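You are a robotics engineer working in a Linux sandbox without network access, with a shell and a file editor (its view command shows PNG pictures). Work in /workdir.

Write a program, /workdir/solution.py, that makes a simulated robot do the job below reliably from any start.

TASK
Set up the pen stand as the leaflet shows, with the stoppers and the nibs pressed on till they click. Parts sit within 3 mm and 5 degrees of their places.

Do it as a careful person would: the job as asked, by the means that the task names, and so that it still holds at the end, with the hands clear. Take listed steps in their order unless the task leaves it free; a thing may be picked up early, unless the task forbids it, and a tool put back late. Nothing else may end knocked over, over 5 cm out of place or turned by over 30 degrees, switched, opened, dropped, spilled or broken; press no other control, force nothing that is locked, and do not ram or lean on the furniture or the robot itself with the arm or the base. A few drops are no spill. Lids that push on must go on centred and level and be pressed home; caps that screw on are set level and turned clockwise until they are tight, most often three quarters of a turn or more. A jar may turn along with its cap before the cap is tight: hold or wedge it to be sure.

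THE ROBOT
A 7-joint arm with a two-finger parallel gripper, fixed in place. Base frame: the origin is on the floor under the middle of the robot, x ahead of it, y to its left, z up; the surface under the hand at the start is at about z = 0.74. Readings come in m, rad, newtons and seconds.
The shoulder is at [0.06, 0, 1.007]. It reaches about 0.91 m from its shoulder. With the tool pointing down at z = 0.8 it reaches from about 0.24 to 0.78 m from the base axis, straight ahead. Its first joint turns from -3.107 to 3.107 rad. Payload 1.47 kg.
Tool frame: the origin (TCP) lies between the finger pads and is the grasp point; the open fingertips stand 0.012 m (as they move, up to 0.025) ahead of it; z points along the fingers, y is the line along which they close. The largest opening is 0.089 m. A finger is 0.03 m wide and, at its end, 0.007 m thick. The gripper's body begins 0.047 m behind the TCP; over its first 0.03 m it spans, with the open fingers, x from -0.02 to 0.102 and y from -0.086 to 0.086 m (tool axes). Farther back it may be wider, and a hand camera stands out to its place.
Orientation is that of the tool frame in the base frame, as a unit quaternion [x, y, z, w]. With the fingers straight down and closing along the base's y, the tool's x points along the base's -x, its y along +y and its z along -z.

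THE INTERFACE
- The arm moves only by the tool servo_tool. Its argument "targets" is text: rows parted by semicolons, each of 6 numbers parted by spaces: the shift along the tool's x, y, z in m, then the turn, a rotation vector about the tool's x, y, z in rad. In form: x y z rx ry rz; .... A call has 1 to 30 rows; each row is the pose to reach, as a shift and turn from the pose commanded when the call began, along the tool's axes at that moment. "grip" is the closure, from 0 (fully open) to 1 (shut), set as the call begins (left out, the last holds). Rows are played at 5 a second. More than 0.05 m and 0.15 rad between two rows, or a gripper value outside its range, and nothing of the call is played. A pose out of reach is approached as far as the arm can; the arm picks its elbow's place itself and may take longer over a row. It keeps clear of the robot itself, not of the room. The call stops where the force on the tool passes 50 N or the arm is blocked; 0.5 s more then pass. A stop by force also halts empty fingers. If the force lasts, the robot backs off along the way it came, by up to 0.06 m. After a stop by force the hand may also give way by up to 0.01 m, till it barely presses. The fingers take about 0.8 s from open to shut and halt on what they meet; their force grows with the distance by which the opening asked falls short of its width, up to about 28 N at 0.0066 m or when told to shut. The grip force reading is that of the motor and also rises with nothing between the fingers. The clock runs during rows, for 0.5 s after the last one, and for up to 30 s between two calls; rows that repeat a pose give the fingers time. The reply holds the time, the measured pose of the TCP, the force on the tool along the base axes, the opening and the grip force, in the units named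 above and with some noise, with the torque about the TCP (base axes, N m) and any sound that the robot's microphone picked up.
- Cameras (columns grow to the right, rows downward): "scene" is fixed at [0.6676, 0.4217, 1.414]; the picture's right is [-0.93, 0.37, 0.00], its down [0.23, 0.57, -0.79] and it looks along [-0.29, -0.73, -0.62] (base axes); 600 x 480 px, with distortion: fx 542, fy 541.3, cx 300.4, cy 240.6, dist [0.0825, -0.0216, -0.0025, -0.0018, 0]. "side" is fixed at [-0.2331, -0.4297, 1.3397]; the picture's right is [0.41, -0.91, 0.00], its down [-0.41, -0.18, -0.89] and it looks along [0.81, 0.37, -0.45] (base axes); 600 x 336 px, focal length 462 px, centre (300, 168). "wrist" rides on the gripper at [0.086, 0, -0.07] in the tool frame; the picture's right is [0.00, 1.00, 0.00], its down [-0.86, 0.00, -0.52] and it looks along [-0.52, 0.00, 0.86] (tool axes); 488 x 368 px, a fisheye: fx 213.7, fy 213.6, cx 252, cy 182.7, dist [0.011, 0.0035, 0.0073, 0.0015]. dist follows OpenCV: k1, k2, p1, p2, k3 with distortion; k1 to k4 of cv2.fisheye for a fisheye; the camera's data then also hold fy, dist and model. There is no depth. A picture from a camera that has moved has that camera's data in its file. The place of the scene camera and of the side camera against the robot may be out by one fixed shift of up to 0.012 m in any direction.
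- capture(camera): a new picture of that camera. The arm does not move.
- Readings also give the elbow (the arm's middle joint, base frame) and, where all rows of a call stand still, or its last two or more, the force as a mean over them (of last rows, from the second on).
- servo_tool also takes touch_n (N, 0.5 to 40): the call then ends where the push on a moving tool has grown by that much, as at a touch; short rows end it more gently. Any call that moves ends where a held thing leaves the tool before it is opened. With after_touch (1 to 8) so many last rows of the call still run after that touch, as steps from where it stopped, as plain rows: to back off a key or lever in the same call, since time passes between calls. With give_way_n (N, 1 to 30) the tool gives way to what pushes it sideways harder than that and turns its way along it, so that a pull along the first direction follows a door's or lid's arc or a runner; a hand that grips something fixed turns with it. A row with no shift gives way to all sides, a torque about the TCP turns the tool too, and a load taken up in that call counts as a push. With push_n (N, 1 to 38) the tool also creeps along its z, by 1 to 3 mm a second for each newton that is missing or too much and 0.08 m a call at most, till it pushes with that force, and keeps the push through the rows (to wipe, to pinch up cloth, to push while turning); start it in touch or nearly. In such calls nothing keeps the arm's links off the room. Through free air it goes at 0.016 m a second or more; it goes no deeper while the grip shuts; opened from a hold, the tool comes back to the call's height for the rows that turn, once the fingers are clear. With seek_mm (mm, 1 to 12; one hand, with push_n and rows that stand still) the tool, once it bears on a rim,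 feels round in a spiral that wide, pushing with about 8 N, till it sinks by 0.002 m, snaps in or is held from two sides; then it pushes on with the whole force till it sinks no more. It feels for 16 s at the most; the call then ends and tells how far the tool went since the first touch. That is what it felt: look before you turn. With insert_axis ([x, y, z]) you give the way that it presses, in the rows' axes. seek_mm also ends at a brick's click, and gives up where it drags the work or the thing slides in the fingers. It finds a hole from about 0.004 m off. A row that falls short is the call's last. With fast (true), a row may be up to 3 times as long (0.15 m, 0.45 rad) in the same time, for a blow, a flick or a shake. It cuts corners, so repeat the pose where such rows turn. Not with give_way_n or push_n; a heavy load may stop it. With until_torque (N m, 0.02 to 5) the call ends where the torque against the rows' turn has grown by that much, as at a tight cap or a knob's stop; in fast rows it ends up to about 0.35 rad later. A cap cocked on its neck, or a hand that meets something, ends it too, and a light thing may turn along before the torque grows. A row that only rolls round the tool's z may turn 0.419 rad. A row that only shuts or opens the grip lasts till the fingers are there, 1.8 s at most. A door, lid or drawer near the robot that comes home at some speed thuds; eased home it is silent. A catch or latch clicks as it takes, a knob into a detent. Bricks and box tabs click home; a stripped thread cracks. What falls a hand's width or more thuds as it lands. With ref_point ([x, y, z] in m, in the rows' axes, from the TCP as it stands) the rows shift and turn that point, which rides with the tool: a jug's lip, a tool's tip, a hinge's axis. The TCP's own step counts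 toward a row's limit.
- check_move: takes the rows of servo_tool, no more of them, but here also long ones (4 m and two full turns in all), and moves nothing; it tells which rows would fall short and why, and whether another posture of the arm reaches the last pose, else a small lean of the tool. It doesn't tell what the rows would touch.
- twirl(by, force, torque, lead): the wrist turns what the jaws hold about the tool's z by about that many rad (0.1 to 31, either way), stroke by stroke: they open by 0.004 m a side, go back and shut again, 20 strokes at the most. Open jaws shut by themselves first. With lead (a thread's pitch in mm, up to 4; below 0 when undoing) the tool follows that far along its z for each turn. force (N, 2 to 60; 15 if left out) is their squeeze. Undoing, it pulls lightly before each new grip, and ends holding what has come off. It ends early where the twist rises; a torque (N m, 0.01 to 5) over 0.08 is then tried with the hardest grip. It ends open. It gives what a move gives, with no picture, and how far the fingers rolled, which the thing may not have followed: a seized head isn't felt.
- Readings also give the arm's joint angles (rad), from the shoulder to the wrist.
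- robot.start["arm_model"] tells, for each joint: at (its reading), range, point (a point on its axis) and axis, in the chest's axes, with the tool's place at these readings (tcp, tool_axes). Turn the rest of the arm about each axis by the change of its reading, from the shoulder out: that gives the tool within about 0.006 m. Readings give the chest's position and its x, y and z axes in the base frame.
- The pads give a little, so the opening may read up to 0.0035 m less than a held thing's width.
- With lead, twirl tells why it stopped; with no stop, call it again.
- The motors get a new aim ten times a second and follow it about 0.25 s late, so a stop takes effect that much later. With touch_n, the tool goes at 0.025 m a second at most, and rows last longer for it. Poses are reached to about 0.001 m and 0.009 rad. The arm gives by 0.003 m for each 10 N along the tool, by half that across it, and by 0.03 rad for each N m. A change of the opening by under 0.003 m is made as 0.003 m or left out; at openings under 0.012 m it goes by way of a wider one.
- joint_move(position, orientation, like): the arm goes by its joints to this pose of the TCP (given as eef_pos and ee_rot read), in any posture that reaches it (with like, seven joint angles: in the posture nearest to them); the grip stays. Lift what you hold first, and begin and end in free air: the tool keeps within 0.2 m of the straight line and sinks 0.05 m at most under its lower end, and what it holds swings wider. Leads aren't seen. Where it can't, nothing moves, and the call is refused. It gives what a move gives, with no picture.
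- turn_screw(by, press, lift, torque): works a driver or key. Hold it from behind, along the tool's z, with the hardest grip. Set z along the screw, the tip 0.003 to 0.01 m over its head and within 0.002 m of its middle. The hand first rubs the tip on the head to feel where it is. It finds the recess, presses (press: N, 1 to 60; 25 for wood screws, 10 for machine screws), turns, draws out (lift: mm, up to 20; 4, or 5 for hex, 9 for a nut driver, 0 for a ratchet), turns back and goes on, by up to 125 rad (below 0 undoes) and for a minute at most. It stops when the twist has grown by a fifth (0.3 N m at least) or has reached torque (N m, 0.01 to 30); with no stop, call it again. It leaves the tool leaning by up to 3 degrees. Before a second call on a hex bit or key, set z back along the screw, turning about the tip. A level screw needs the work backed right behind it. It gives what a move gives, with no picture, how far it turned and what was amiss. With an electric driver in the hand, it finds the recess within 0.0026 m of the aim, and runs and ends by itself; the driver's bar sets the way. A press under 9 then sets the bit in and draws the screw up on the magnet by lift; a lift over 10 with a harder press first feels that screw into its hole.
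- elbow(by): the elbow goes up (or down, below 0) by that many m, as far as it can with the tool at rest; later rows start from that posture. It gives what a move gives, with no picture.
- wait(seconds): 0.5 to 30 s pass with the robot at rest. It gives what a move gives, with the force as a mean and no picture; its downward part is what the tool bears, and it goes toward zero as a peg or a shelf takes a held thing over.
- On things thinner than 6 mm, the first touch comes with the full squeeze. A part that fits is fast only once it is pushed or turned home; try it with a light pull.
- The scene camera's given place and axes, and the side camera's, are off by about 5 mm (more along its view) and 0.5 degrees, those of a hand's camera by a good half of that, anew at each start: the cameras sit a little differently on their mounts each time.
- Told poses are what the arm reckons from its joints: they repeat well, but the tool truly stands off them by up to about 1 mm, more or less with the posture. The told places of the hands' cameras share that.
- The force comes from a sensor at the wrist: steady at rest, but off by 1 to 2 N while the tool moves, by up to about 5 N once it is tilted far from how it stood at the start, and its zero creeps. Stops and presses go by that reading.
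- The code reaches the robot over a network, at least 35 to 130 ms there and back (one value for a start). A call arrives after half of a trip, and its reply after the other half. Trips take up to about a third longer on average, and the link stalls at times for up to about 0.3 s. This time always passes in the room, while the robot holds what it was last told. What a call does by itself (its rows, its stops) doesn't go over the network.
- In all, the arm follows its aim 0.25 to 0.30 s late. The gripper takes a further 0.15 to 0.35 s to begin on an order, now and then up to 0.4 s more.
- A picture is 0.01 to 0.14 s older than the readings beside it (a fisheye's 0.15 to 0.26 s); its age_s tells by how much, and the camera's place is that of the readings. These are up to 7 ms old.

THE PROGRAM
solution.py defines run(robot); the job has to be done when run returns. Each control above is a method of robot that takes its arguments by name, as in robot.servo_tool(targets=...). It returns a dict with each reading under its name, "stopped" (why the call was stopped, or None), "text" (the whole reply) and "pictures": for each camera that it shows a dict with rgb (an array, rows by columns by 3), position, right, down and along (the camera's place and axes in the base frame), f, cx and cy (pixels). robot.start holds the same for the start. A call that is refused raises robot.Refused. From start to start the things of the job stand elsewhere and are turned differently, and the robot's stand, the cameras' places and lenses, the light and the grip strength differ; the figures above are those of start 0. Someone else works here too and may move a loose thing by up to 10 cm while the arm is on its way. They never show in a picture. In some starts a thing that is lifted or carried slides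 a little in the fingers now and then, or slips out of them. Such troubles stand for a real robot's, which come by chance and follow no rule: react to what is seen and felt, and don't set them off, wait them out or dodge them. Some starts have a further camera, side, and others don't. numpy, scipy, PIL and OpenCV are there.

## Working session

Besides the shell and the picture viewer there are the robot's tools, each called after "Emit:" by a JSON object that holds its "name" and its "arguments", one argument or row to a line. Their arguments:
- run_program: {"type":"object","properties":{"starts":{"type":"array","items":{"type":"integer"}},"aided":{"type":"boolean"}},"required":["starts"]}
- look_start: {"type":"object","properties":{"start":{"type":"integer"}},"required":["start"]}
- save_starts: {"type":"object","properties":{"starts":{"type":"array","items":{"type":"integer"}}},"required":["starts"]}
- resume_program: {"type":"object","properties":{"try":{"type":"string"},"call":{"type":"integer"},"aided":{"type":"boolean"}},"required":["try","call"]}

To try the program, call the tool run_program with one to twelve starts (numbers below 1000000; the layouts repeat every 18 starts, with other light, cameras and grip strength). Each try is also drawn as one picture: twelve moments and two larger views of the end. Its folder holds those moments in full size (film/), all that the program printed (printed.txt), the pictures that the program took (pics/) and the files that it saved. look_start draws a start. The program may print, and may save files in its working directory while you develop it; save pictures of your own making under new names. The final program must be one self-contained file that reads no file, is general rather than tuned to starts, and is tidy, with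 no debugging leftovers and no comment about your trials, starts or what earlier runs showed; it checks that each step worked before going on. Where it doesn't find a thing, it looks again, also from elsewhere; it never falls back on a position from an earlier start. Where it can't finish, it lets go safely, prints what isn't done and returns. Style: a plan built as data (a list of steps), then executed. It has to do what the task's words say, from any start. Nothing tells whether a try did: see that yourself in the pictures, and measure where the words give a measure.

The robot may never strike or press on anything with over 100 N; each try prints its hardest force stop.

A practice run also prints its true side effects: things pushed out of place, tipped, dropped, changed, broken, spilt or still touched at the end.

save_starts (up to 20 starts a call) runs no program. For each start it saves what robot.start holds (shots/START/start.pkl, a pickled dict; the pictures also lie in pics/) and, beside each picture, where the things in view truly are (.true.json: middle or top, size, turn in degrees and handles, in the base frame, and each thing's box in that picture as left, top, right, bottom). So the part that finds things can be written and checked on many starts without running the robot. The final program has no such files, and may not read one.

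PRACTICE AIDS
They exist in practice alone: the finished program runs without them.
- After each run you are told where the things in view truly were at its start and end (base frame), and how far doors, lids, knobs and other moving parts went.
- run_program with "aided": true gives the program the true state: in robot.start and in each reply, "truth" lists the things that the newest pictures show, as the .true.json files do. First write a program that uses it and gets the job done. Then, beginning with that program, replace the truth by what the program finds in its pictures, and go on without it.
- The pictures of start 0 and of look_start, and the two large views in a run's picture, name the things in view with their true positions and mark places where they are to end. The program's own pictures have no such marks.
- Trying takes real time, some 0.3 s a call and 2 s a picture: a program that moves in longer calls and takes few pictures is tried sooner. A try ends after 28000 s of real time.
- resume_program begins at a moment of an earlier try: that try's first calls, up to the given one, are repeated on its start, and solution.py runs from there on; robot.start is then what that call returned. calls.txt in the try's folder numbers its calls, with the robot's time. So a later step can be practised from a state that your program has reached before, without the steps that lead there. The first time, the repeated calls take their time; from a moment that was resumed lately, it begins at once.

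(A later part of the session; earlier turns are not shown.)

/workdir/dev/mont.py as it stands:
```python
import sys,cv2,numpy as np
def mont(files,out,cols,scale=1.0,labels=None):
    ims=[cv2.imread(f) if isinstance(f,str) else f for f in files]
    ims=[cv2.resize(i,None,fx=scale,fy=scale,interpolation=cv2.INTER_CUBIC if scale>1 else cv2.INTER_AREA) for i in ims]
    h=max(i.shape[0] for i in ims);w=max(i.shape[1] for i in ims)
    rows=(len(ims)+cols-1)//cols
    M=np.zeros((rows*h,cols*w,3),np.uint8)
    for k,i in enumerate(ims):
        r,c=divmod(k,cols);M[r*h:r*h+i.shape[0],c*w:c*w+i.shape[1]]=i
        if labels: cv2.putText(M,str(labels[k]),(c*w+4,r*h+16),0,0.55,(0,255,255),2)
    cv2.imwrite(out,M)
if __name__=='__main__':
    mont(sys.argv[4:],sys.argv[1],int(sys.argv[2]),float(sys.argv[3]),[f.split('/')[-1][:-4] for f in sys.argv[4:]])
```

View /workdir/dev/m1.png

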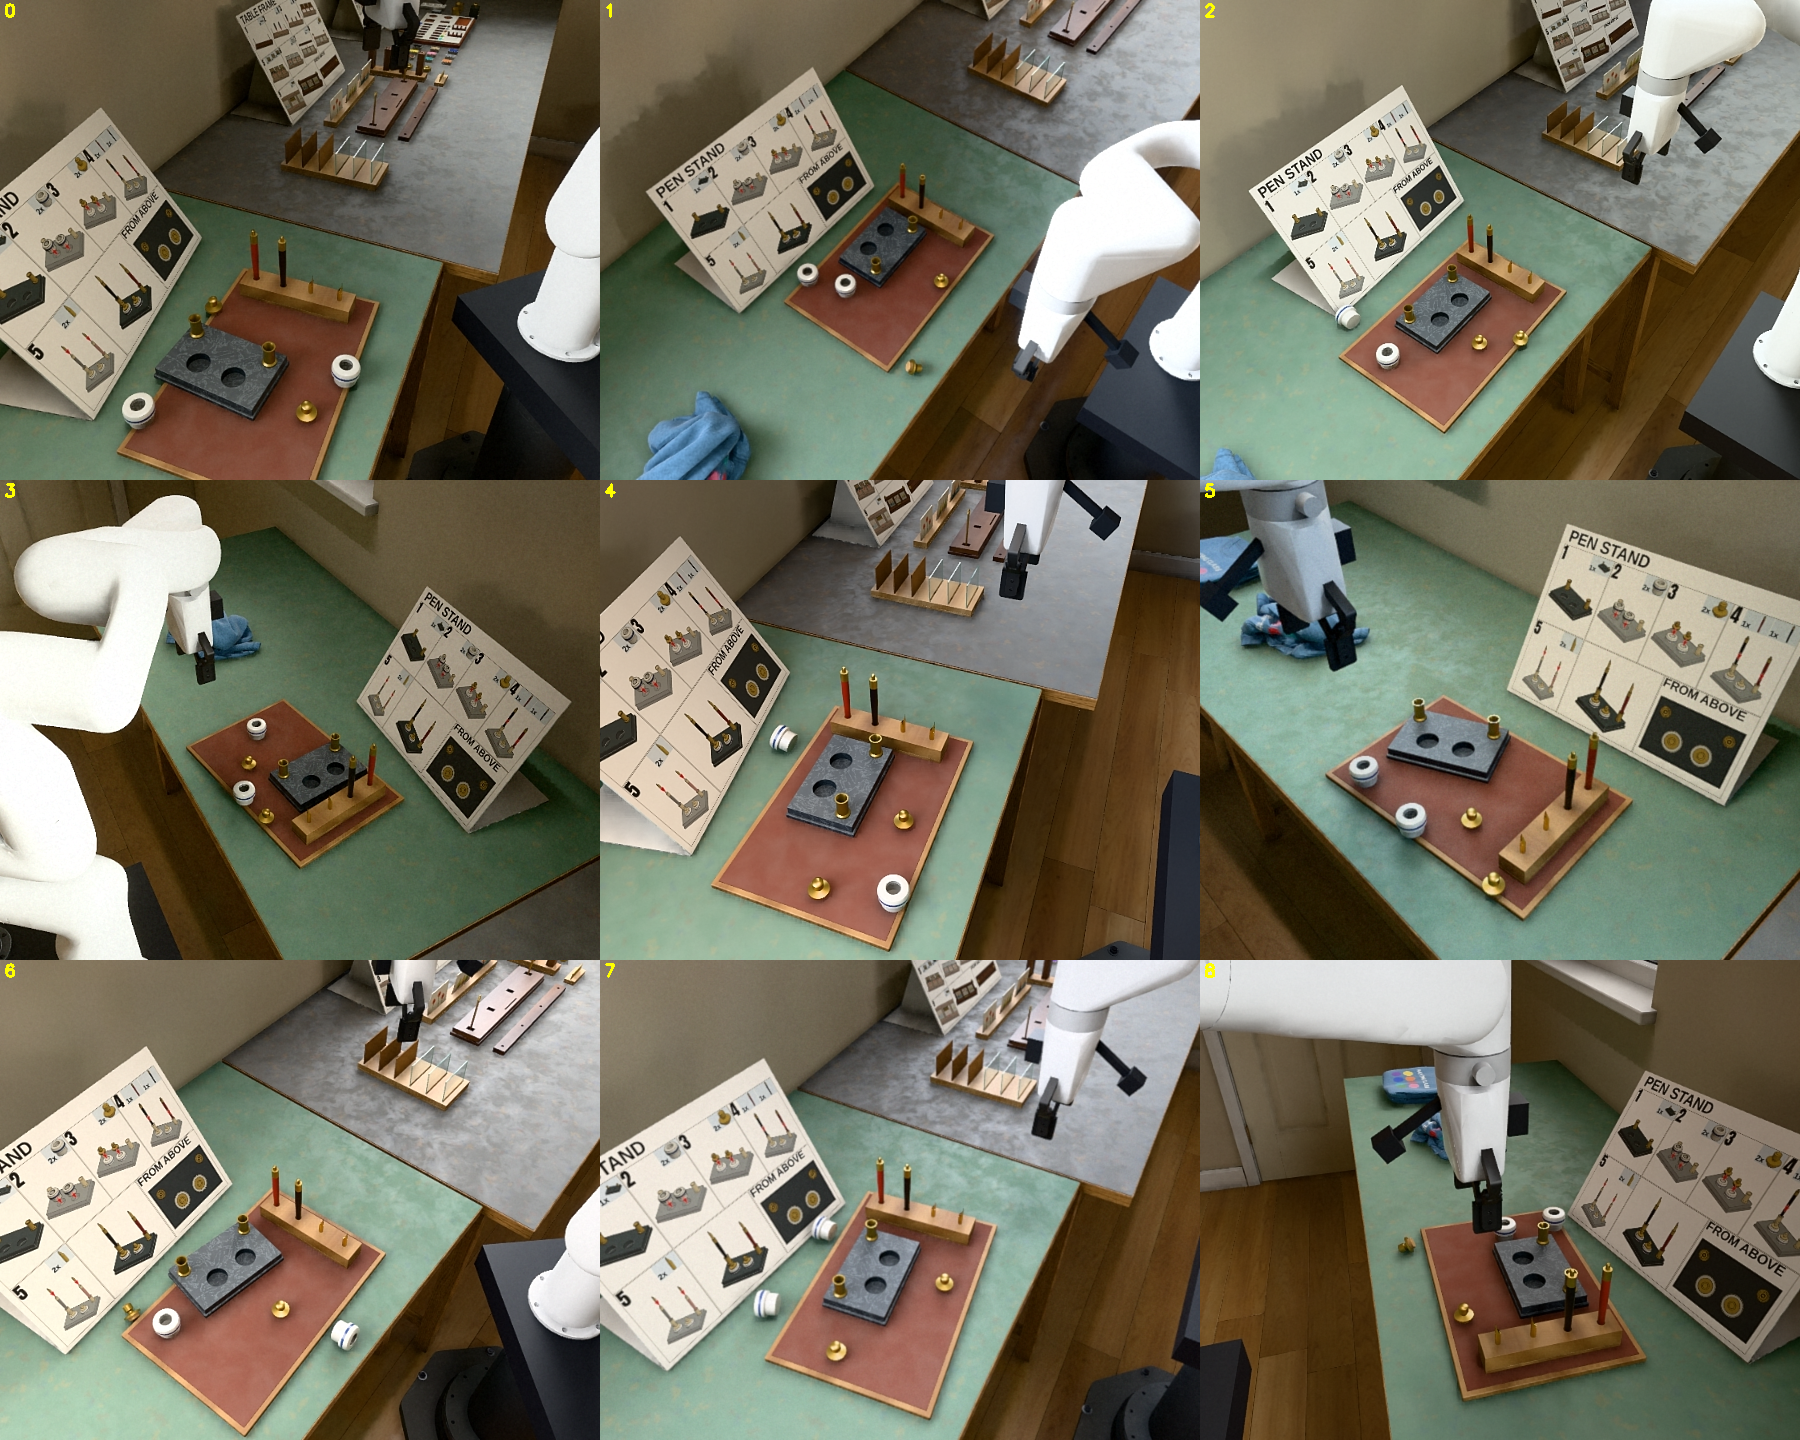

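View /workdir/dev/m2.png

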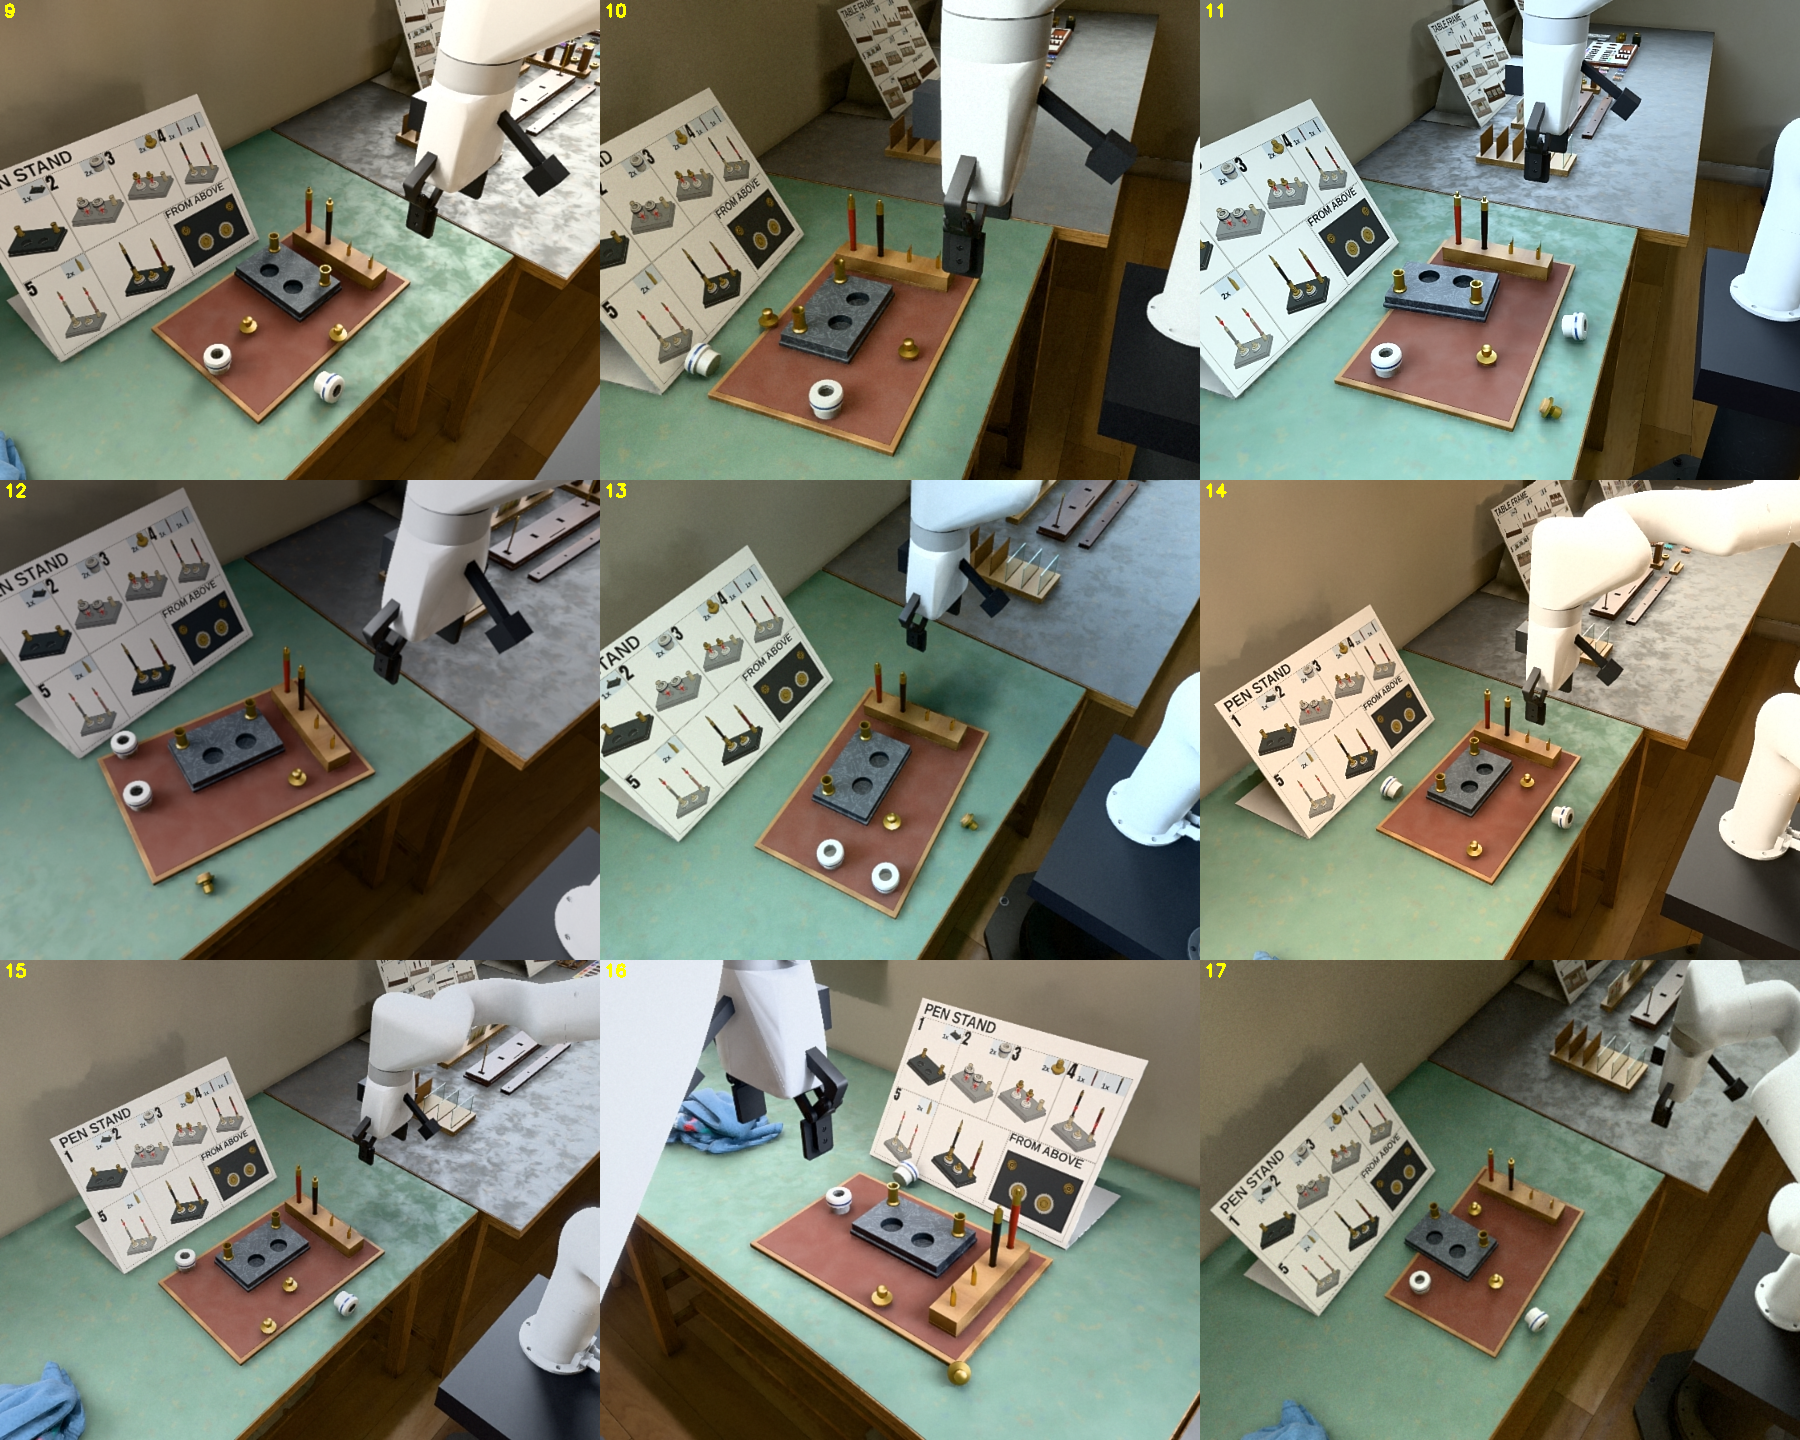

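```bash
cd /workdir; python3 -c "
import json,glob,pickle
for i in range(18):
    T={}
    for f in glob.glob(f'shots/{i}/pics/*.true.json'):
        for t in json.load(open(f))['things']:
            T[(t['name'],tuple(t['centre']))]=t
    s=pickle.load(open(f'shots/{i}/start.pkl','rb'))
    print('==',i,s['eef_pos'],s['ee_rot'],s['chest position'],list(s['pictures']), 'wf',s['pictures']['wrist']['f'])
    for k in sorted(T):
        t=T[k]
        if any(w in t['name'] for w in ['pane','backing']): continue
        print('  ',t['name'],t['centre'],t['size'],t['yaw'],t['tilt'],t['foot_top_z'],{a:b for a,b in t.items() if a not in ['name','centre','size','yaw','tilt','foot_top_z','box']} or '')
"
```

```text
== 0 [0.2, -0.3984, 1.0879] [0.0, 1.0, 0.0, 0.0] [0.0001, 0.0, 1.0068] ['scene', 'wrist', 'side'] wf 213.7
   black pen holder [0.453, -0.23, 0.82] [0.012, 0.012, 0.129] 48.0 0 [0.756, 0.885] 
   brass stopper [0.504, 0.003, 0.764] [0.029, 0.029, 0.028] 4.0 0 [0.75, 0.778] 
   brass stopper [0.573, -0.245, 0.764] [0.029, 0.029, 0.028] -41.0 0 [0.75, 0.778] 
   china inkwell [0.427, -0.035, 0.766] [0.042, 0.042, 0.033] 60.0 0 [0.75, 0.783] 
   china inkwell [0.717, -0.08, 0.766] [0.042, 0.042, 0.033] 95.0 0 [0.75, 0.783] 
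   gilt nib [0.379, -0.163, 0.799] [0.008, 0.008, 0.038] -132.0 0 [0.78, 0.818] 
   gilt nib [0.416, -0.196, 0.799] [0.008, 0.008, 0.038] -132.0 0 [0.78, 0.818] 
   red pen holder [0.49, -0.263, 0.82] [0.012, 0.012, 0.129] 48.0 0 [0.756, 0.885] 
   slate stand base [0.592, -0.114, 0.779] [0.17, 0.11, 0.058] 132.0 0 [0.75, 0.808] 
== 1 [0.2538, 0.3258, 1.0641] [0.0, 1.0, 0.0, 0.0] [0.0, -0.0001, 1.0069] ['scene', 'wrist', 'side'] wf 213.7
   black pen holder [0.647, 0.031, 0.82] [0.012, 0.012, 0.129] 90.0 0 [0.756, 0.885] 
   brass stopper [0.451, 0.336, 0.752] [0.029, 0.029, 0.028] 71.0 114 [0.73, 0.773] 
   brass stopper [0.513, 0.153, 0.764] [0.029, 0.029, 0.028] -179.0 0 [0.75, 0.778] 
   china inkwell [0.659, 0.279, 0.766] [0.042, 0.042, 0.033] -174.0 0 [0.75, 0.783] 
   china inkwell [0.736, 0.304, 0.766] [0.042, 0.042, 0.033] -48.0 0 [0.75, 0.783] 
   gilt nib [0.547, 0.031, 0.799] [0.008, 0.008, 0.038] -90.0 0 [0.78, 0.818] 
   gilt nib [0.597, 0.031, 0.799] [0.008, 0.008, 0.038] -90.0 0 [0.78, 0.818] 
   red pen holder [0.697, 0.031, 0.82] [0.012, 0.012, 0.129] 90.0 0 [0.756, 0.885] 
   slate stand base [0.66, 0.152, 0.779] [0.17, 0.11, 0.058] 90.0 0 [0.75, 0.808] 
== 2 [0.3945, 0.037, 1.0735] [0.002, 1.0, 0.0, -0.001] [-0.0003, -0.0, 1.0069] ['scene', 'wrist', 'side'] wf 213.7
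   black pen holder [0.634, 0.17, 0.82] [0.012, 0.012, 0.129] 91.0 0 [0.756, 0.885] 
   brass stopper [0.475, 0.279, 0.764] [0.029, 0.029, 0.028] 149.0 0 [0.75, 0.778] 
   brass stopper [0.531, 0.334, 0.764] [0.029, 0.029, 0.028] 121.0 0 [0.75, 0.778] 
   china inkwell [0.641, 0.463, 0.766] [0.042, 0.042, 0.033] 80.0 0 [0.75, 0.783] 
   china inkwell [0.773, 0.442, 0.76] [0.042, 0.042, 0.033] 85.0 90 [0.731, 0.79] 
   gilt nib [0.534, 0.168, 0.799] [0.008, 0.008, 0.038] -89.0 0 [0.78, 0.818] 
   gilt nib [0.584, 0.169, 0.799] [0.008, 0.008, 0.038] -89.0 0 [0.78, 0.818] 
   nib block [0.609, 0.17, 0.768] [0.044, 0.196, 0.037] -89.0 0 [0.75, 0.787] 
   red pen holder [0.684, 0.171, 0.82] [0.012, 0.012, 0.129] 91.0 0 [0.756, 0.885] 
   slate stand base [0.636, 0.315, 0.779] [0.17, 0.11, 0.058] -89.0 0 [0.75, 0.808] 
== 3 [0.3546, 0.3631, 1.0184] [-0.001, 1.0, 0.0, 0.0] [0.0001, -0.0001, 1.0071] ['scene', 'wrist', 'side'] wf 213.7
   black pen holder [0.55, 0.141, 0.82] [0.012, 0.012, 0.129] 100.0 0 [0.756, 0.885] 
   brass stopper [0.395, 0.186, 0.764] [0.029, 0.029, 0.028] -90.0 0 [0.75, 0.778] 
   brass stopper [0.426, 0.328, 0.764] [0.029, 0.029, 0.028] -28.0 0 [0.75, 0.778] 
   brown desk board [0.496, 0.279, 0.745] [0.39, 0.26, 0.01] -80.0 0 [0.74, 0.75] 
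   china inkwell [0.382, 0.254, 0.766] [0.042, 0.042, 0.033] -73.0 0 [0.75, 0.783] 
   china inkwell [0.483, 0.408, 0.766] [0.042, 0.042, 0.033] -45.0 0 [0.75, 0.783] 
   gilt nib [0.452, 0.124, 0.799] [0.008, 0.008, 0.038] -80.0 0 [0.78, 0.818] 
   gilt nib [0.501, 0.133, 0.799] [0.008, 0.008, 0.038] -80.0 0 [0.78, 0.818] 
   nib block [0.525, 0.137, 0.768] [0.044, 0.196, 0.037] -80.0 0 [0.75, 0.787] 
   red pen holder [0.599, 0.15, 0.82] [0.012, 0.012, 0.129] 100.0 0 [0.756, 0.885] 
   slate stand base [0.535, 0.233, 0.779] [0.17, 0.11, 0.058] 7.0 0 [0.75, 0.808] 
== 4 [0.4503, -0.106, 1.0547] [-0.001, 1.0, 0.0, 0.0] [-0.0001, -0.0001, 1.0068] ['scene', 'wrist', 'side'] wf 213.7
   black pen holder [0.639, -0.022, 0.82] [0.012, 0.012, 0.129] 90.0 0 [0.756, 0.885] 
   brass stopper [0.529, 0.135, 0.764] [0.029, 0.029, 0.028] 100.0 0 [0.75, 0.778] 
   brass stopper [0.595, 0.279, 0.764] [0.029, 0.029, 0.028] -13.0 0 [0.75, 0.778] 
   brown desk board [0.609, 0.123, 0.745] [0.39, 0.26, 0.01] -90.0 0 [0.74, 0.75] 
   china inkwell [0.498, 0.255, 0.766] [0.042, 0.042, 0.033] 145.0 0 [0.75, 0.783] 
   china inkwell [0.775, 0.048, 0.76] [0.042, 0.042, 0.033] 126.0 77 [0.731, 0.789] 
   gilt nib [0.539, -0.022, 0.799] [0.008, 0.008, 0.038] -90.0 0 [0.78, 0.818] 
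   gilt nib [0.589, -0.022, 0.799] [0.008, 0.008, 0.038] -90.0 0 [0.78, 0.818] 
   nib block [0.614, -0.022, 0.768] [0.044, 0.196, 0.037] -90.0 0 [0.75, 0.787] 
   red pen holder [0.689, -0.022, 0.82] [0.012, 0.012, 0.129] 90.0 0 [0.756, 0.885] 
   slate stand base [0.643, 0.1, 0.779] [0.17, 0.11, 0.058] 91.0 0 [0.75, 0.808] 
== 5 [0.4481, 0.2645, 1.0488] [-0.001, 1.0, 0.0, 0.0] [0.0001, -0.0001, 1.007] ['scene', 'wrist', 'side'] wf 213.7
   black pen holder [0.658, 0.051, 0.82] [0.012, 0.012, 0.129] 97.0 0 [0.756, 0.885] 
   brass stopper [0.506, 0.039, 0.764] [0.029, 0.029, 0.028] 5.0 0 [0.75, 0.778] 
   brass stopper [0.557, 0.139, 0.764] [0.029, 0.029, 0.028] -101.0 0 [0.75, 0.778] 
   brown desk board [0.611, 0.192, 0.745] [0.39, 0.26, 0.01] -83.0 0 [0.74, 0.75] 
   china inkwell [0.491, 0.19, 0.766] [0.042, 0.042, 0.033] 170.0 0 [0.75, 0.783] 
   china inkwell [0.497, 0.315, 0.766] [0.042, 0.042, 0.033] 55.0 0 [0.75, 0.783] 
   gilt nib [0.558, 0.04, 0.799] [0.008, 0.008, 0.038] -83.0 0 [0.78, 0.818] 
   gilt nib [0.608, 0.046, 0.799] [0.008, 0.008, 0.038] -83.0 0 [0.78, 0.818] 
   nib block [0.633, 0.048, 0.768] [0.044, 0.196, 0.037] -83.0 0 [0.75, 0.787] 
   red pen holder [0.707, 0.057, 0.82] [0.012, 0.012, 0.129] 97.0 0 [0.756, 0.885] 
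   slate stand base [0.633, 0.28, 0.779] [0.17, 0.11, 0.058] -62.0 0 [0.75, 0.808] 
== 6 [0.306, -0.3771, 1.0612] [0.0, 1.0, 0.0, 0.0] [0.0001, -0.0001, 1.0072] ['scene', 'wrist', 'side'] wf 213.7
   black pen holder [0.492, -0.198, 0.82] [0.012, 0.012, 0.129] 47.0 0 [0.756, 0.885] 
   brass stopper [0.539, -0.029, 0.764] [0.029, 0.029, 0.028] 78.0 0 [0.75, 0.778] 
   brass stopper [0.782, -0.053, 0.756] [0.029, 0.029, 0.028] 140.0 59 [0.735, 0.777] 
   china inkwell [0.44, 0.026, 0.76] [0.042, 0.042, 0.033] -139.0 82 [0.728, 0.792] 
   china inkwell [0.72, -0.018, 0.766] [0.042, 0.042, 0.033] 47.0 0 [0.75, 0.783] 
   gilt nib [0.419, -0.13, 0.799] [0.008, 0.008, 0.038] -133.0 0 [0.78, 0.818] 
   gilt nib [0.455, -0.164, 0.799] [0.008, 0.008, 0.038] -133.0 0 [0.78, 0.818] 
   nib block [0.474, -0.181, 0.768] [0.044, 0.196, 0.037] -133.0 0 [0.75, 0.787] 
   red pen holder [0.529, -0.232, 0.82] [0.012, 0.012, 0.129] 47.0 0 [0.756, 0.885] 
   slate stand base [0.625, -0.122, 0.779] [0.17, 0.11, 0.058] -144.0 0 [0.75, 0.808] 
== 7 [0.4486, 0.1135, 0.9976] [0.0, 1.0, 0.0, -0.001] [-0.0001, 0.0, 1.0071] ['scene', 'wrist', 'side'] wf 213.7
   black pen holder [0.649, 0.209, 0.82] [0.012, 0.012, 0.129] 98.0 0 [0.756, 0.885] 
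   brass stopper [0.522, 0.315, 0.764] [0.029, 0.029, 0.028] -76.0 0 [0.75, 0.778] 
   brass stopper [0.609, 0.504, 0.764] [0.029, 0.029, 0.028] -161.0 0 [0.75, 0.778] 
   brown desk board [0.599, 0.348, 0.745] [0.39, 0.26, 0.01] -82.0 0 [0.74, 0.75] 
   china inkwell [0.75, 0.485, 0.761] [0.042, 0.042, 0.033] -66.0 90 [0.734, 0.788] 
   china inkwell [0.762, 0.308, 0.761] [0.042, 0.042, 0.033] 93.0 90 [0.737, 0.785] 
   gilt nib [0.55, 0.195, 0.799] [0.008, 0.008, 0.038] -82.0 0 [0.78, 0.818] 
   gilt nib [0.599, 0.202, 0.799] [0.008, 0.008, 0.038] -82.0 0 [0.78, 0.818] 
   nib block [0.624, 0.206, 0.768] [0.044, 0.196, 0.037] -82.0 0 [0.75, 0.787] 
   red pen holder [0.698, 0.216, 0.82] [0.012, 0.012, 0.129] 98.0 0 [0.756, 0.885] 
   slate stand base [0.634, 0.353, 0.779] [0.17, 0.11, 0.058] -82.0 0 [0.75, 0.808] 
== 8 [0.4833, 0.0866, 1.0036] [0.0, 1.0, 0.0, 0.0] [0.0003, -0.0, 1.0069] ['scene', 'wrist', 'side'] wf 213.7
   black pen holder [0.604, 0.068, 0.82] [0.012, 0.012, 0.129] 89.0 0 [0.756, 0.885] 
   brass stopper [0.416, 0.359, 0.751] [0.029, 0.029, 0.028] 24.0 113 [0.73, 0.773] 
   brass stopper [0.475, 0.155, 0.764] [0.029, 0.029, 0.028] -19.0 0 [0.75, 0.778] 
   brown desk board [0.576, 0.214, 0.745] [0.39, 0.26, 0.01] -91.0 0 [0.74, 0.75] 
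   china inkwell [0.59, 0.338, 0.766] [0.042, 0.042, 0.033] 166.0 0 [0.75, 0.783] 
   china inkwell [0.687, 0.346, 0.766] [0.042, 0.042, 0.033] -174.0 0 [0.75, 0.783] 
   gilt nib [0.504, 0.07, 0.799] [0.008, 0.008, 0.038] -91.0 0 [0.78, 0.818] 
   gilt nib [0.554, 0.069, 0.799] [0.008, 0.008, 0.038] -91.0 0 [0.78, 0.818] 
   leaflet [0.874, 0.203, 0.873] [0.42, 0.193, 0.265] -76.0 0 [0.74, 1.005] 
   nib block [0.579, 0.069, 0.768] [0.044, 0.196, 0.037] -91.0 0 [0.75, 0.787] 
   red pen holder [0.654, 0.067, 0.82] [0.012, 0.012, 0.129] 89.0 0 [0.756, 0.885] 
   slate stand base [0.611, 0.213, 0.779] [0.17, 0.11, 0.058] -91.0 0 [0.75, 0.808] 
== 9 [0.3671, 0.1359, 1.0969] [0.0, 1.0, 0.0, 0.0] [-0.0, -0.0001, 1.007] ['scene', 'wrist', 'side'] wf 213.7
   black pen holder [0.653, 0.002, 0.82] [0.012, 0.012, 0.129] 92.0 0 [0.756, 0.885] 
   brass stopper [0.502, 0.142, 0.764] [0.029, 0.029, 0.028] -51.0 0 [0.75, 0.778] 
   brass stopper [0.621, 0.235, 0.764] [0.029, 0.029, 0.028] 27.0 0 [0.75, 0.778] 
   brown desk board [0.618, 0.147, 0.745] [0.39, 0.26, 0.01] -88.0 0 [0.74, 0.75] 
   china inkwell [0.446, 0.227, 0.76] [0.042, 0.042, 0.033] 105.0 78 [0.727, 0.792] 
   china inkwell [0.598, 0.316, 0.766] [0.042, 0.042, 0.033] 18.0 0 [0.75, 0.783] 
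   gilt nib [0.553, 0.0, 0.799] [0.008, 0.008, 0.038] -88.0 0 [0.78, 0.818] 
   gilt nib [0.603, 0.001, 0.799] [0.008, 0.008, 0.038] -88.0 0 [0.78, 0.818] 
   nib block [0.628, 0.002, 0.768] [0.044, 0.196, 0.037] -88.0 0 [0.75, 0.787] 
   red pen holder [0.703, 0.004, 0.82] [0.012, 0.012, 0.129] 92.0 0 [0.756, 0.885] 
   slate stand base [0.652, 0.112, 0.779] [0.17, 0.11, 0.058] -179.0 0 [0.75, 0.808] 
== 10 [0.2975, 0.4138, 1.0781] [0.0, 1.0, 0.0, 0.0] [-0.0, 0.0, 1.0071] ['scene', 'wrist', 'side'] wf 213.7
   black pen holder [0.543, 0.06, 0.82] [0.012, 0.012, 0.129] 90.0 0 [0.756, 0.885] 
   brass stopper [0.425, 0.24, 0.764] [0.029, 0.029, 0.028] -75.0 0 [0.75, 0.778] 
   brass stopper [0.642, 0.252, 0.764] [0.029, 0.029, 0.028] 172.0 0 [0.75, 0.778] 
   brown desk board [0.513, 0.205, 0.745] [0.39, 0.26, 0.01] -90.0 0 [0.74, 0.75] 
   china inkwell [0.485, 0.369, 0.766] [0.042, 0.042, 0.033] -132.0 0 [0.75, 0.783] 
   china inkwell [0.676, 0.359, 0.76] [0.042, 0.042, 0.033] -130.0 77 [0.731, 0.789] 
   gilt nib [0.443, 0.06, 0.799] [0.008, 0.008, 0.038] -90.0 0 [0.78, 0.818] 
   gilt nib [0.493, 0.06, 0.799] [0.008, 0.008, 0.038] -90.0 0 [0.78, 0.818] 
   red pen holder [0.593, 0.06, 0.82] [0.012, 0.012, 0.129] 90.0 0 [0.756, 0.885] 
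   slate stand base [0.548, 0.205, 0.779] [0.17, 0.11, 0.058] -90.0 0 [0.75, 0.808] 
== 11 [0.4132, 0.2082, 1.0328] [0.0, 1.0, 0.0, 0.0] [0.0001, -0.0, 1.0068] ['scene', 'wrist', 'side'] wf 213.7
   black pen holder [0.548, 0.078, 0.82] [0.012, 0.012, 0.129] 91.0 0 [0.756, 0.885] 
   brass stopper [0.346, 0.373, 0.752] [0.029, 0.029, 0.028] -73.0 113 [0.728, 0.776] 
   brass stopper [0.457, 0.318, 0.764] [0.029, 0.029, 0.028] -115.0 0 [0.75, 0.778] 
   brown desk board [0.517, 0.223, 0.745] [0.39, 0.26, 0.01] -89.0 0 [0.74, 0.75] 
   china inkwell [0.351, 0.21, 0.76] [0.042, 0.042, 0.033] 102.0 75 [0.728, 0.793] 
   china inkwell [0.583, 0.379, 0.766] [0.042, 0.042, 0.033] -68.0 0 [0.75, 0.783] 
   gilt nib [0.448, 0.077, 0.799] [0.008, 0.008, 0.038] -89.0 0 [0.78, 0.818] 
   gilt nib [0.498, 0.078, 0.799] [0.008, 0.008, 0.038] -89.0 0 [0.78, 0.818] 
   nib block [0.523, 0.078, 0.768] [0.044, 0.196, 0.037] -89.0 0 [0.75, 0.787] 
   red pen holder [0.598, 0.079, 0.82] [0.012, 0.012, 0.129] 91.0 0 [0.756, 0.885] 
   slate stand base [0.577, 0.197, 0.779] [0.17, 0.11, 0.058] 6.0 0 [0.75, 0.808] 
== 12 [0.3712, 0.1062, 1.1039] [0.0, 1.0, 0.0, 0.0] [-0.0, 0.0001, 1.007] ['scene', 'wrist', 'side'] wf 213.7
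   black pen holder [0.609, 0.071, 0.82] [0.012, 0.012, 0.129] 80.0 0 [0.756, 0.885] 
   brass stopper [0.459, 0.376, 0.752] [0.029, 0.029, 0.028] -75.0 113 [0.728, 0.776] 
   brass stopper [0.511, 0.163, 0.764] [0.029, 0.029, 0.028] 104.0 0 [0.75, 0.778] 
   brown desk board [0.604, 0.219, 0.745] [0.39, 0.26, 0.01] -100.0 0 [0.74, 0.75] 
   china inkwell [0.641, 0.377, 0.766] [0.042, 0.042, 0.033] -96.0 0 [0.75, 0.783] 
   china inkwell [0.744, 0.342, 0.766] [0.042, 0.042, 0.033] 174.0 0 [0.75, 0.783] 
   gilt nib [0.51, 0.088, 0.799] [0.008, 0.008, 0.038] -100.0 0 [0.78, 0.818] 
   gilt nib [0.559, 0.079, 0.799] [0.008, 0.008, 0.038] -100.0 0 [0.78, 0.818] 
   nib block [0.584, 0.075, 0.768] [0.044, 0.196, 0.037] -100.0 0 [0.75, 0.787] 
   red pen holder [0.658, 0.062, 0.82] [0.012, 0.012, 0.129] 80.0 0 [0.756, 0.885] 
   slate stand base [0.639, 0.213, 0.779] [0.17, 0.11, 0.058] -100.0 0 [0.75, 0.808] 
== 13 [0.4587, 0.0617, 1.0117] [0.0, 1.0, 0.0, 0.0] [0.0001, -0.0001, 1.0068] ['scene', 'wrist', 'side'] wf 213.7
   black pen holder [0.508, 0.074, 0.82] [0.012, 0.012, 0.129] 97.0 0 [0.756, 0.885] 
   brass stopper [0.291, 0.192, 0.752] [0.029, 0.029, 0.028] 103.0 113 [0.728, 0.776] 
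   brass stopper [0.398, 0.267, 0.764] [0.029, 0.029, 0.028] -142.0 0 [0.75, 0.778] 
   brown desk board [0.459, 0.214, 0.745] [0.39, 0.26, 0.01] -83.0 0 [0.74, 0.75] 
   china inkwell [0.348, 0.354, 0.766] [0.042, 0.042, 0.033] 104.0 0 [0.75, 0.783] 
   china inkwell [0.441, 0.372, 0.766] [0.042, 0.042, 0.033] 10.0 0 [0.75, 0.783] 
   gilt nib [0.408, 0.061, 0.799] [0.008, 0.008, 0.038] -83.0 0 [0.78, 0.818] 
   gilt nib [0.458, 0.067, 0.799] [0.008, 0.008, 0.038] -83.0 0 [0.78, 0.818] 
   leaflet [0.774, 0.279, 0.873] [0.42, 0.193, 0.265] -88.0 0 [0.74, 1.005] 
   nib block [0.483, 0.07, 0.768] [0.044, 0.196, 0.037] -83.0 0 [0.75, 0.787] 
   red pen holder [0.557, 0.08, 0.82] [0.012, 0.012, 0.129] 97.0 0 [0.756, 0.885] 
   slate stand base [0.494, 0.218, 0.779] [0.17, 0.11, 0.058] -83.0 0 [0.75, 0.808] 
== 14 [0.4074, 0.2192, 1.0763] [0.0, 1.0, 0.0, 0.0] [0.0, -0.0001, 1.007] ['scene', 'wrist', 'side'] wf 213.7
   black pen holder [0.592, 0.013, 0.82] [0.012, 0.012, 0.129] 90.0 0 [0.756, 0.885] 
   brass stopper [0.493, 0.106, 0.764] [0.029, 0.029, 0.028] -149.0 0 [0.75, 0.778] 
   brass stopper [0.496, 0.313, 0.764] [0.029, 0.029, 0.028] 72.0 0 [0.75, 0.778] 
   brown desk board [0.563, 0.159, 0.745] [0.39, 0.26, 0.01] -90.0 0 [0.74, 0.75] 
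   china inkwell [0.389, 0.158, 0.76] [0.042, 0.042, 0.033] -104.0 78 [0.727, 0.792] 
   china inkwell [0.724, 0.258, 0.76] [0.042, 0.042, 0.033] -51.0 77 [0.731, 0.789] 
   gilt nib [0.492, 0.014, 0.799] [0.008, 0.008, 0.038] -90.0 0 [0.78, 0.818] 
   gilt nib [0.542, 0.014, 0.799] [0.008, 0.008, 0.038] -90.0 0 [0.78, 0.818] 
   nib block [0.567, 0.014, 0.768] [0.044, 0.196, 0.037] -90.0 0 [0.75, 0.787] 
   red pen holder [0.642, 0.013, 0.82] [0.012, 0.012, 0.129] 90.0 0 [0.756, 0.885] 
   slate stand base [0.598, 0.158, 0.779] [0.17, 0.11, 0.058] -90.0 0 [0.75, 0.808] 
== 15 [0.462, 0.0212, 0.9998] [0.0, 1.0, -0.002, 0.0] [0.0001, -0.0, 1.007] ['scene', 'wrist', 'side'] wf 213.7
   black pen holder [0.582, 0.077, 0.82] [0.012, 0.012, 0.129] 87.0 0 [0.756, 0.885] 
   brass stopper [0.457, 0.34, 0.764] [0.029, 0.029, 0.028] -177.0 0 [0.75, 0.778] 
   brass stopper [0.495, 0.244, 0.764] [0.029, 0.029, 0.028] -29.0 0 [0.75, 0.778] 
   brown desk board [0.56, 0.223, 0.745] [0.39, 0.26, 0.01] -93.0 0 [0.74, 0.75] 
   china inkwell [0.386, 0.202, 0.761] [0.042, 0.042, 0.033] -93.0 90 [0.736, 0.786] 
   china inkwell [0.689, 0.345, 0.766] [0.042, 0.042, 0.033] 121.0 0 [0.75, 0.783] 
   gilt nib [0.482, 0.082, 0.799] [0.008, 0.008, 0.038] -93.0 0 [0.78, 0.818] 
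   gilt nib [0.532, 0.079, 0.799] [0.008, 0.008, 0.038] -93.0 0 [0.78, 0.818] 
   nib block [0.557, 0.078, 0.768] [0.044, 0.196, 0.037] -93.0 0 [0.75, 0.787] 
   red pen holder [0.632, 0.074, 0.82] [0.012, 0.012, 0.129] 87.0 0 [0.756, 0.885] 
   slate stand base [0.595, 0.221, 0.779] [0.17, 0.11, 0.058] -93.0 0 [0.75, 0.808] 
== 16 [0.3852, 0.1175, 1.0859] [0.0, 1.0, 0.0, 0.0] [0.0001, -0.0001, 1.007] ['scene', 'wrist', 'side'] wf 213.7
   black pen holder [0.653, 0.033, 0.82] [0.012, 0.012, 0.129] 94.0 0 [0.756, 0.885] 
   brass stopper [0.486, -0.038, 0.755] [0.029, 0.029, 0.028] -90.0 51 [0.731, 0.78] 
   brass stopper [0.515, 0.119, 0.764] [0.029, 0.029, 0.028] -161.0 0 [0.75, 0.778] 
   brown desk board [0.613, 0.175, 0.745] [0.39, 0.26, 0.01] -86.0 0 [0.74, 0.75] 
   china inkwell [0.624, 0.321, 0.766] [0.042, 0.042, 0.033] 71.0 0 [0.75, 0.783] 
   china inkwell [0.766, 0.3, 0.76] [0.042, 0.042, 0.033] -85.0 77 [0.731, 0.789] 
   gilt nib [0.553, 0.026, 0.799] [0.008, 0.008, 0.038] -86.0 0 [0.78, 0.818] 
   gilt nib [0.603, 0.029, 0.799] [0.008, 0.008, 0.038] -86.0 0 [0.78, 0.818] 
   nib block [0.628, 0.031, 0.768] [0.044, 0.196, 0.037] -86.0 0 [0.75, 0.787] 
   red pen holder [0.703, 0.036, 0.82] [0.012, 0.012, 0.129] 94.0 0 [0.756, 0.885] 
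   slate stand base [0.648, 0.178, 0.779] [0.17, 0.11, 0.058] -86.0 0 [0.75, 0.808] 
== 17 [0.4039, -0.0463, 1.0652] [0.0, 1.0, 0.0, 0.0] [0.0, 0.0001, 1.0069] ['scene', 'wrist', 'side'] wf 213.7
   black pen holder [0.655, 0.098, 0.82] [0.012, 0.012, 0.129] 94.0 0 [0.756, 0.885] 
   brass stopper [0.559, 0.296, 0.764] [0.029, 0.029, 0.028] 2.0 0 [0.75, 0.778] 
   brass stopper [0.699, 0.176, 0.764] [0.029, 0.029, 0.028] 66.0 0 [0.75, 0.778] 
   china inkwell [0.446, 0.321, 0.761] [0.042, 0.042, 0.033] 75.0 90 [0.739, 0.783] 
   china inkwell [0.68, 0.387, 0.766] [0.042, 0.042, 0.033] 94.0 0 [0.75, 0.783] 
   gilt nib [0.555, 0.091, 0.799] [0.008, 0.008, 0.038] -86.0 0 [0.78, 0.818] 
   gilt nib [0.605, 0.094, 0.799] [0.008, 0.008, 0.038] -86.0 0 [0.78, 0.818] 
   nib block [0.63, 0.096, 0.768] [0.044, 0.196, 0.037] -86.0 0 [0.75, 0.787] 
   red pen holder [0.705, 0.101, 0.82] [0.012, 0.012, 0.129] 94.0 0 [0.756, 0.885] 
   slate stand base [0.69, 0.273, 0.778] [0.17, 0.11, 0.058] 180.0 1 [0.747, 0.808] 
```

Emit:
{"name": "look_start", "arguments": {
  "start": 16
}}

```text
time: 0.0
eef_pos: [0.3852, 0.1175, 1.0859]
ee_rot: [0.0, 1.0, 0.0, 0.0]
ft_force: [0.0, 0.0, 0.0]
wrist_torque: [0.0, 0.0, 0.0]
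finger_gap: 0.0889
gripper_force: 0.1
joint angles: [1.042, -0.534, -0.515, 2.121, -0.255, 1.499, -2.532]
elbow: [0.027, -0.1081, 1.282]
chest position: [0.0001, -0.0001, 1.007]
chest axes: [[1.0, 0.0004, 0.0], [-0.0004, 1.0, 0.0], [0.0, 0.0, 1.0]]
pictures: runs/002_start16/pics/000_scene.png, runs/002_start16/pics/000_wrist.png, runs/002_start16/pics/000_side.png
```

View /workdir/runs/002_start16/pics/000_scene.png

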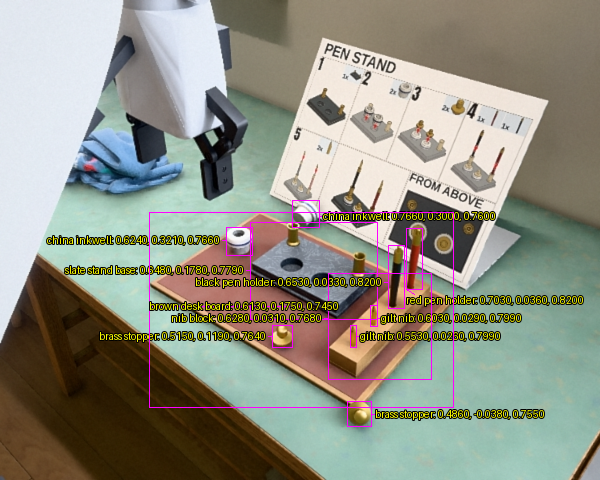

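```bash
cd /workdir; python3 -c "
import sys;sys.path.insert(0,'dev')
from mont import mont
mont([f'shots/{i}/pics/000_wrist.png' for i in range(12)],'dev/m1.png',4,1,list(map(str,range(12))))
"; ls runs runs/*
```

```text
runs:
002_start16

runs/002_start16:
pics
```

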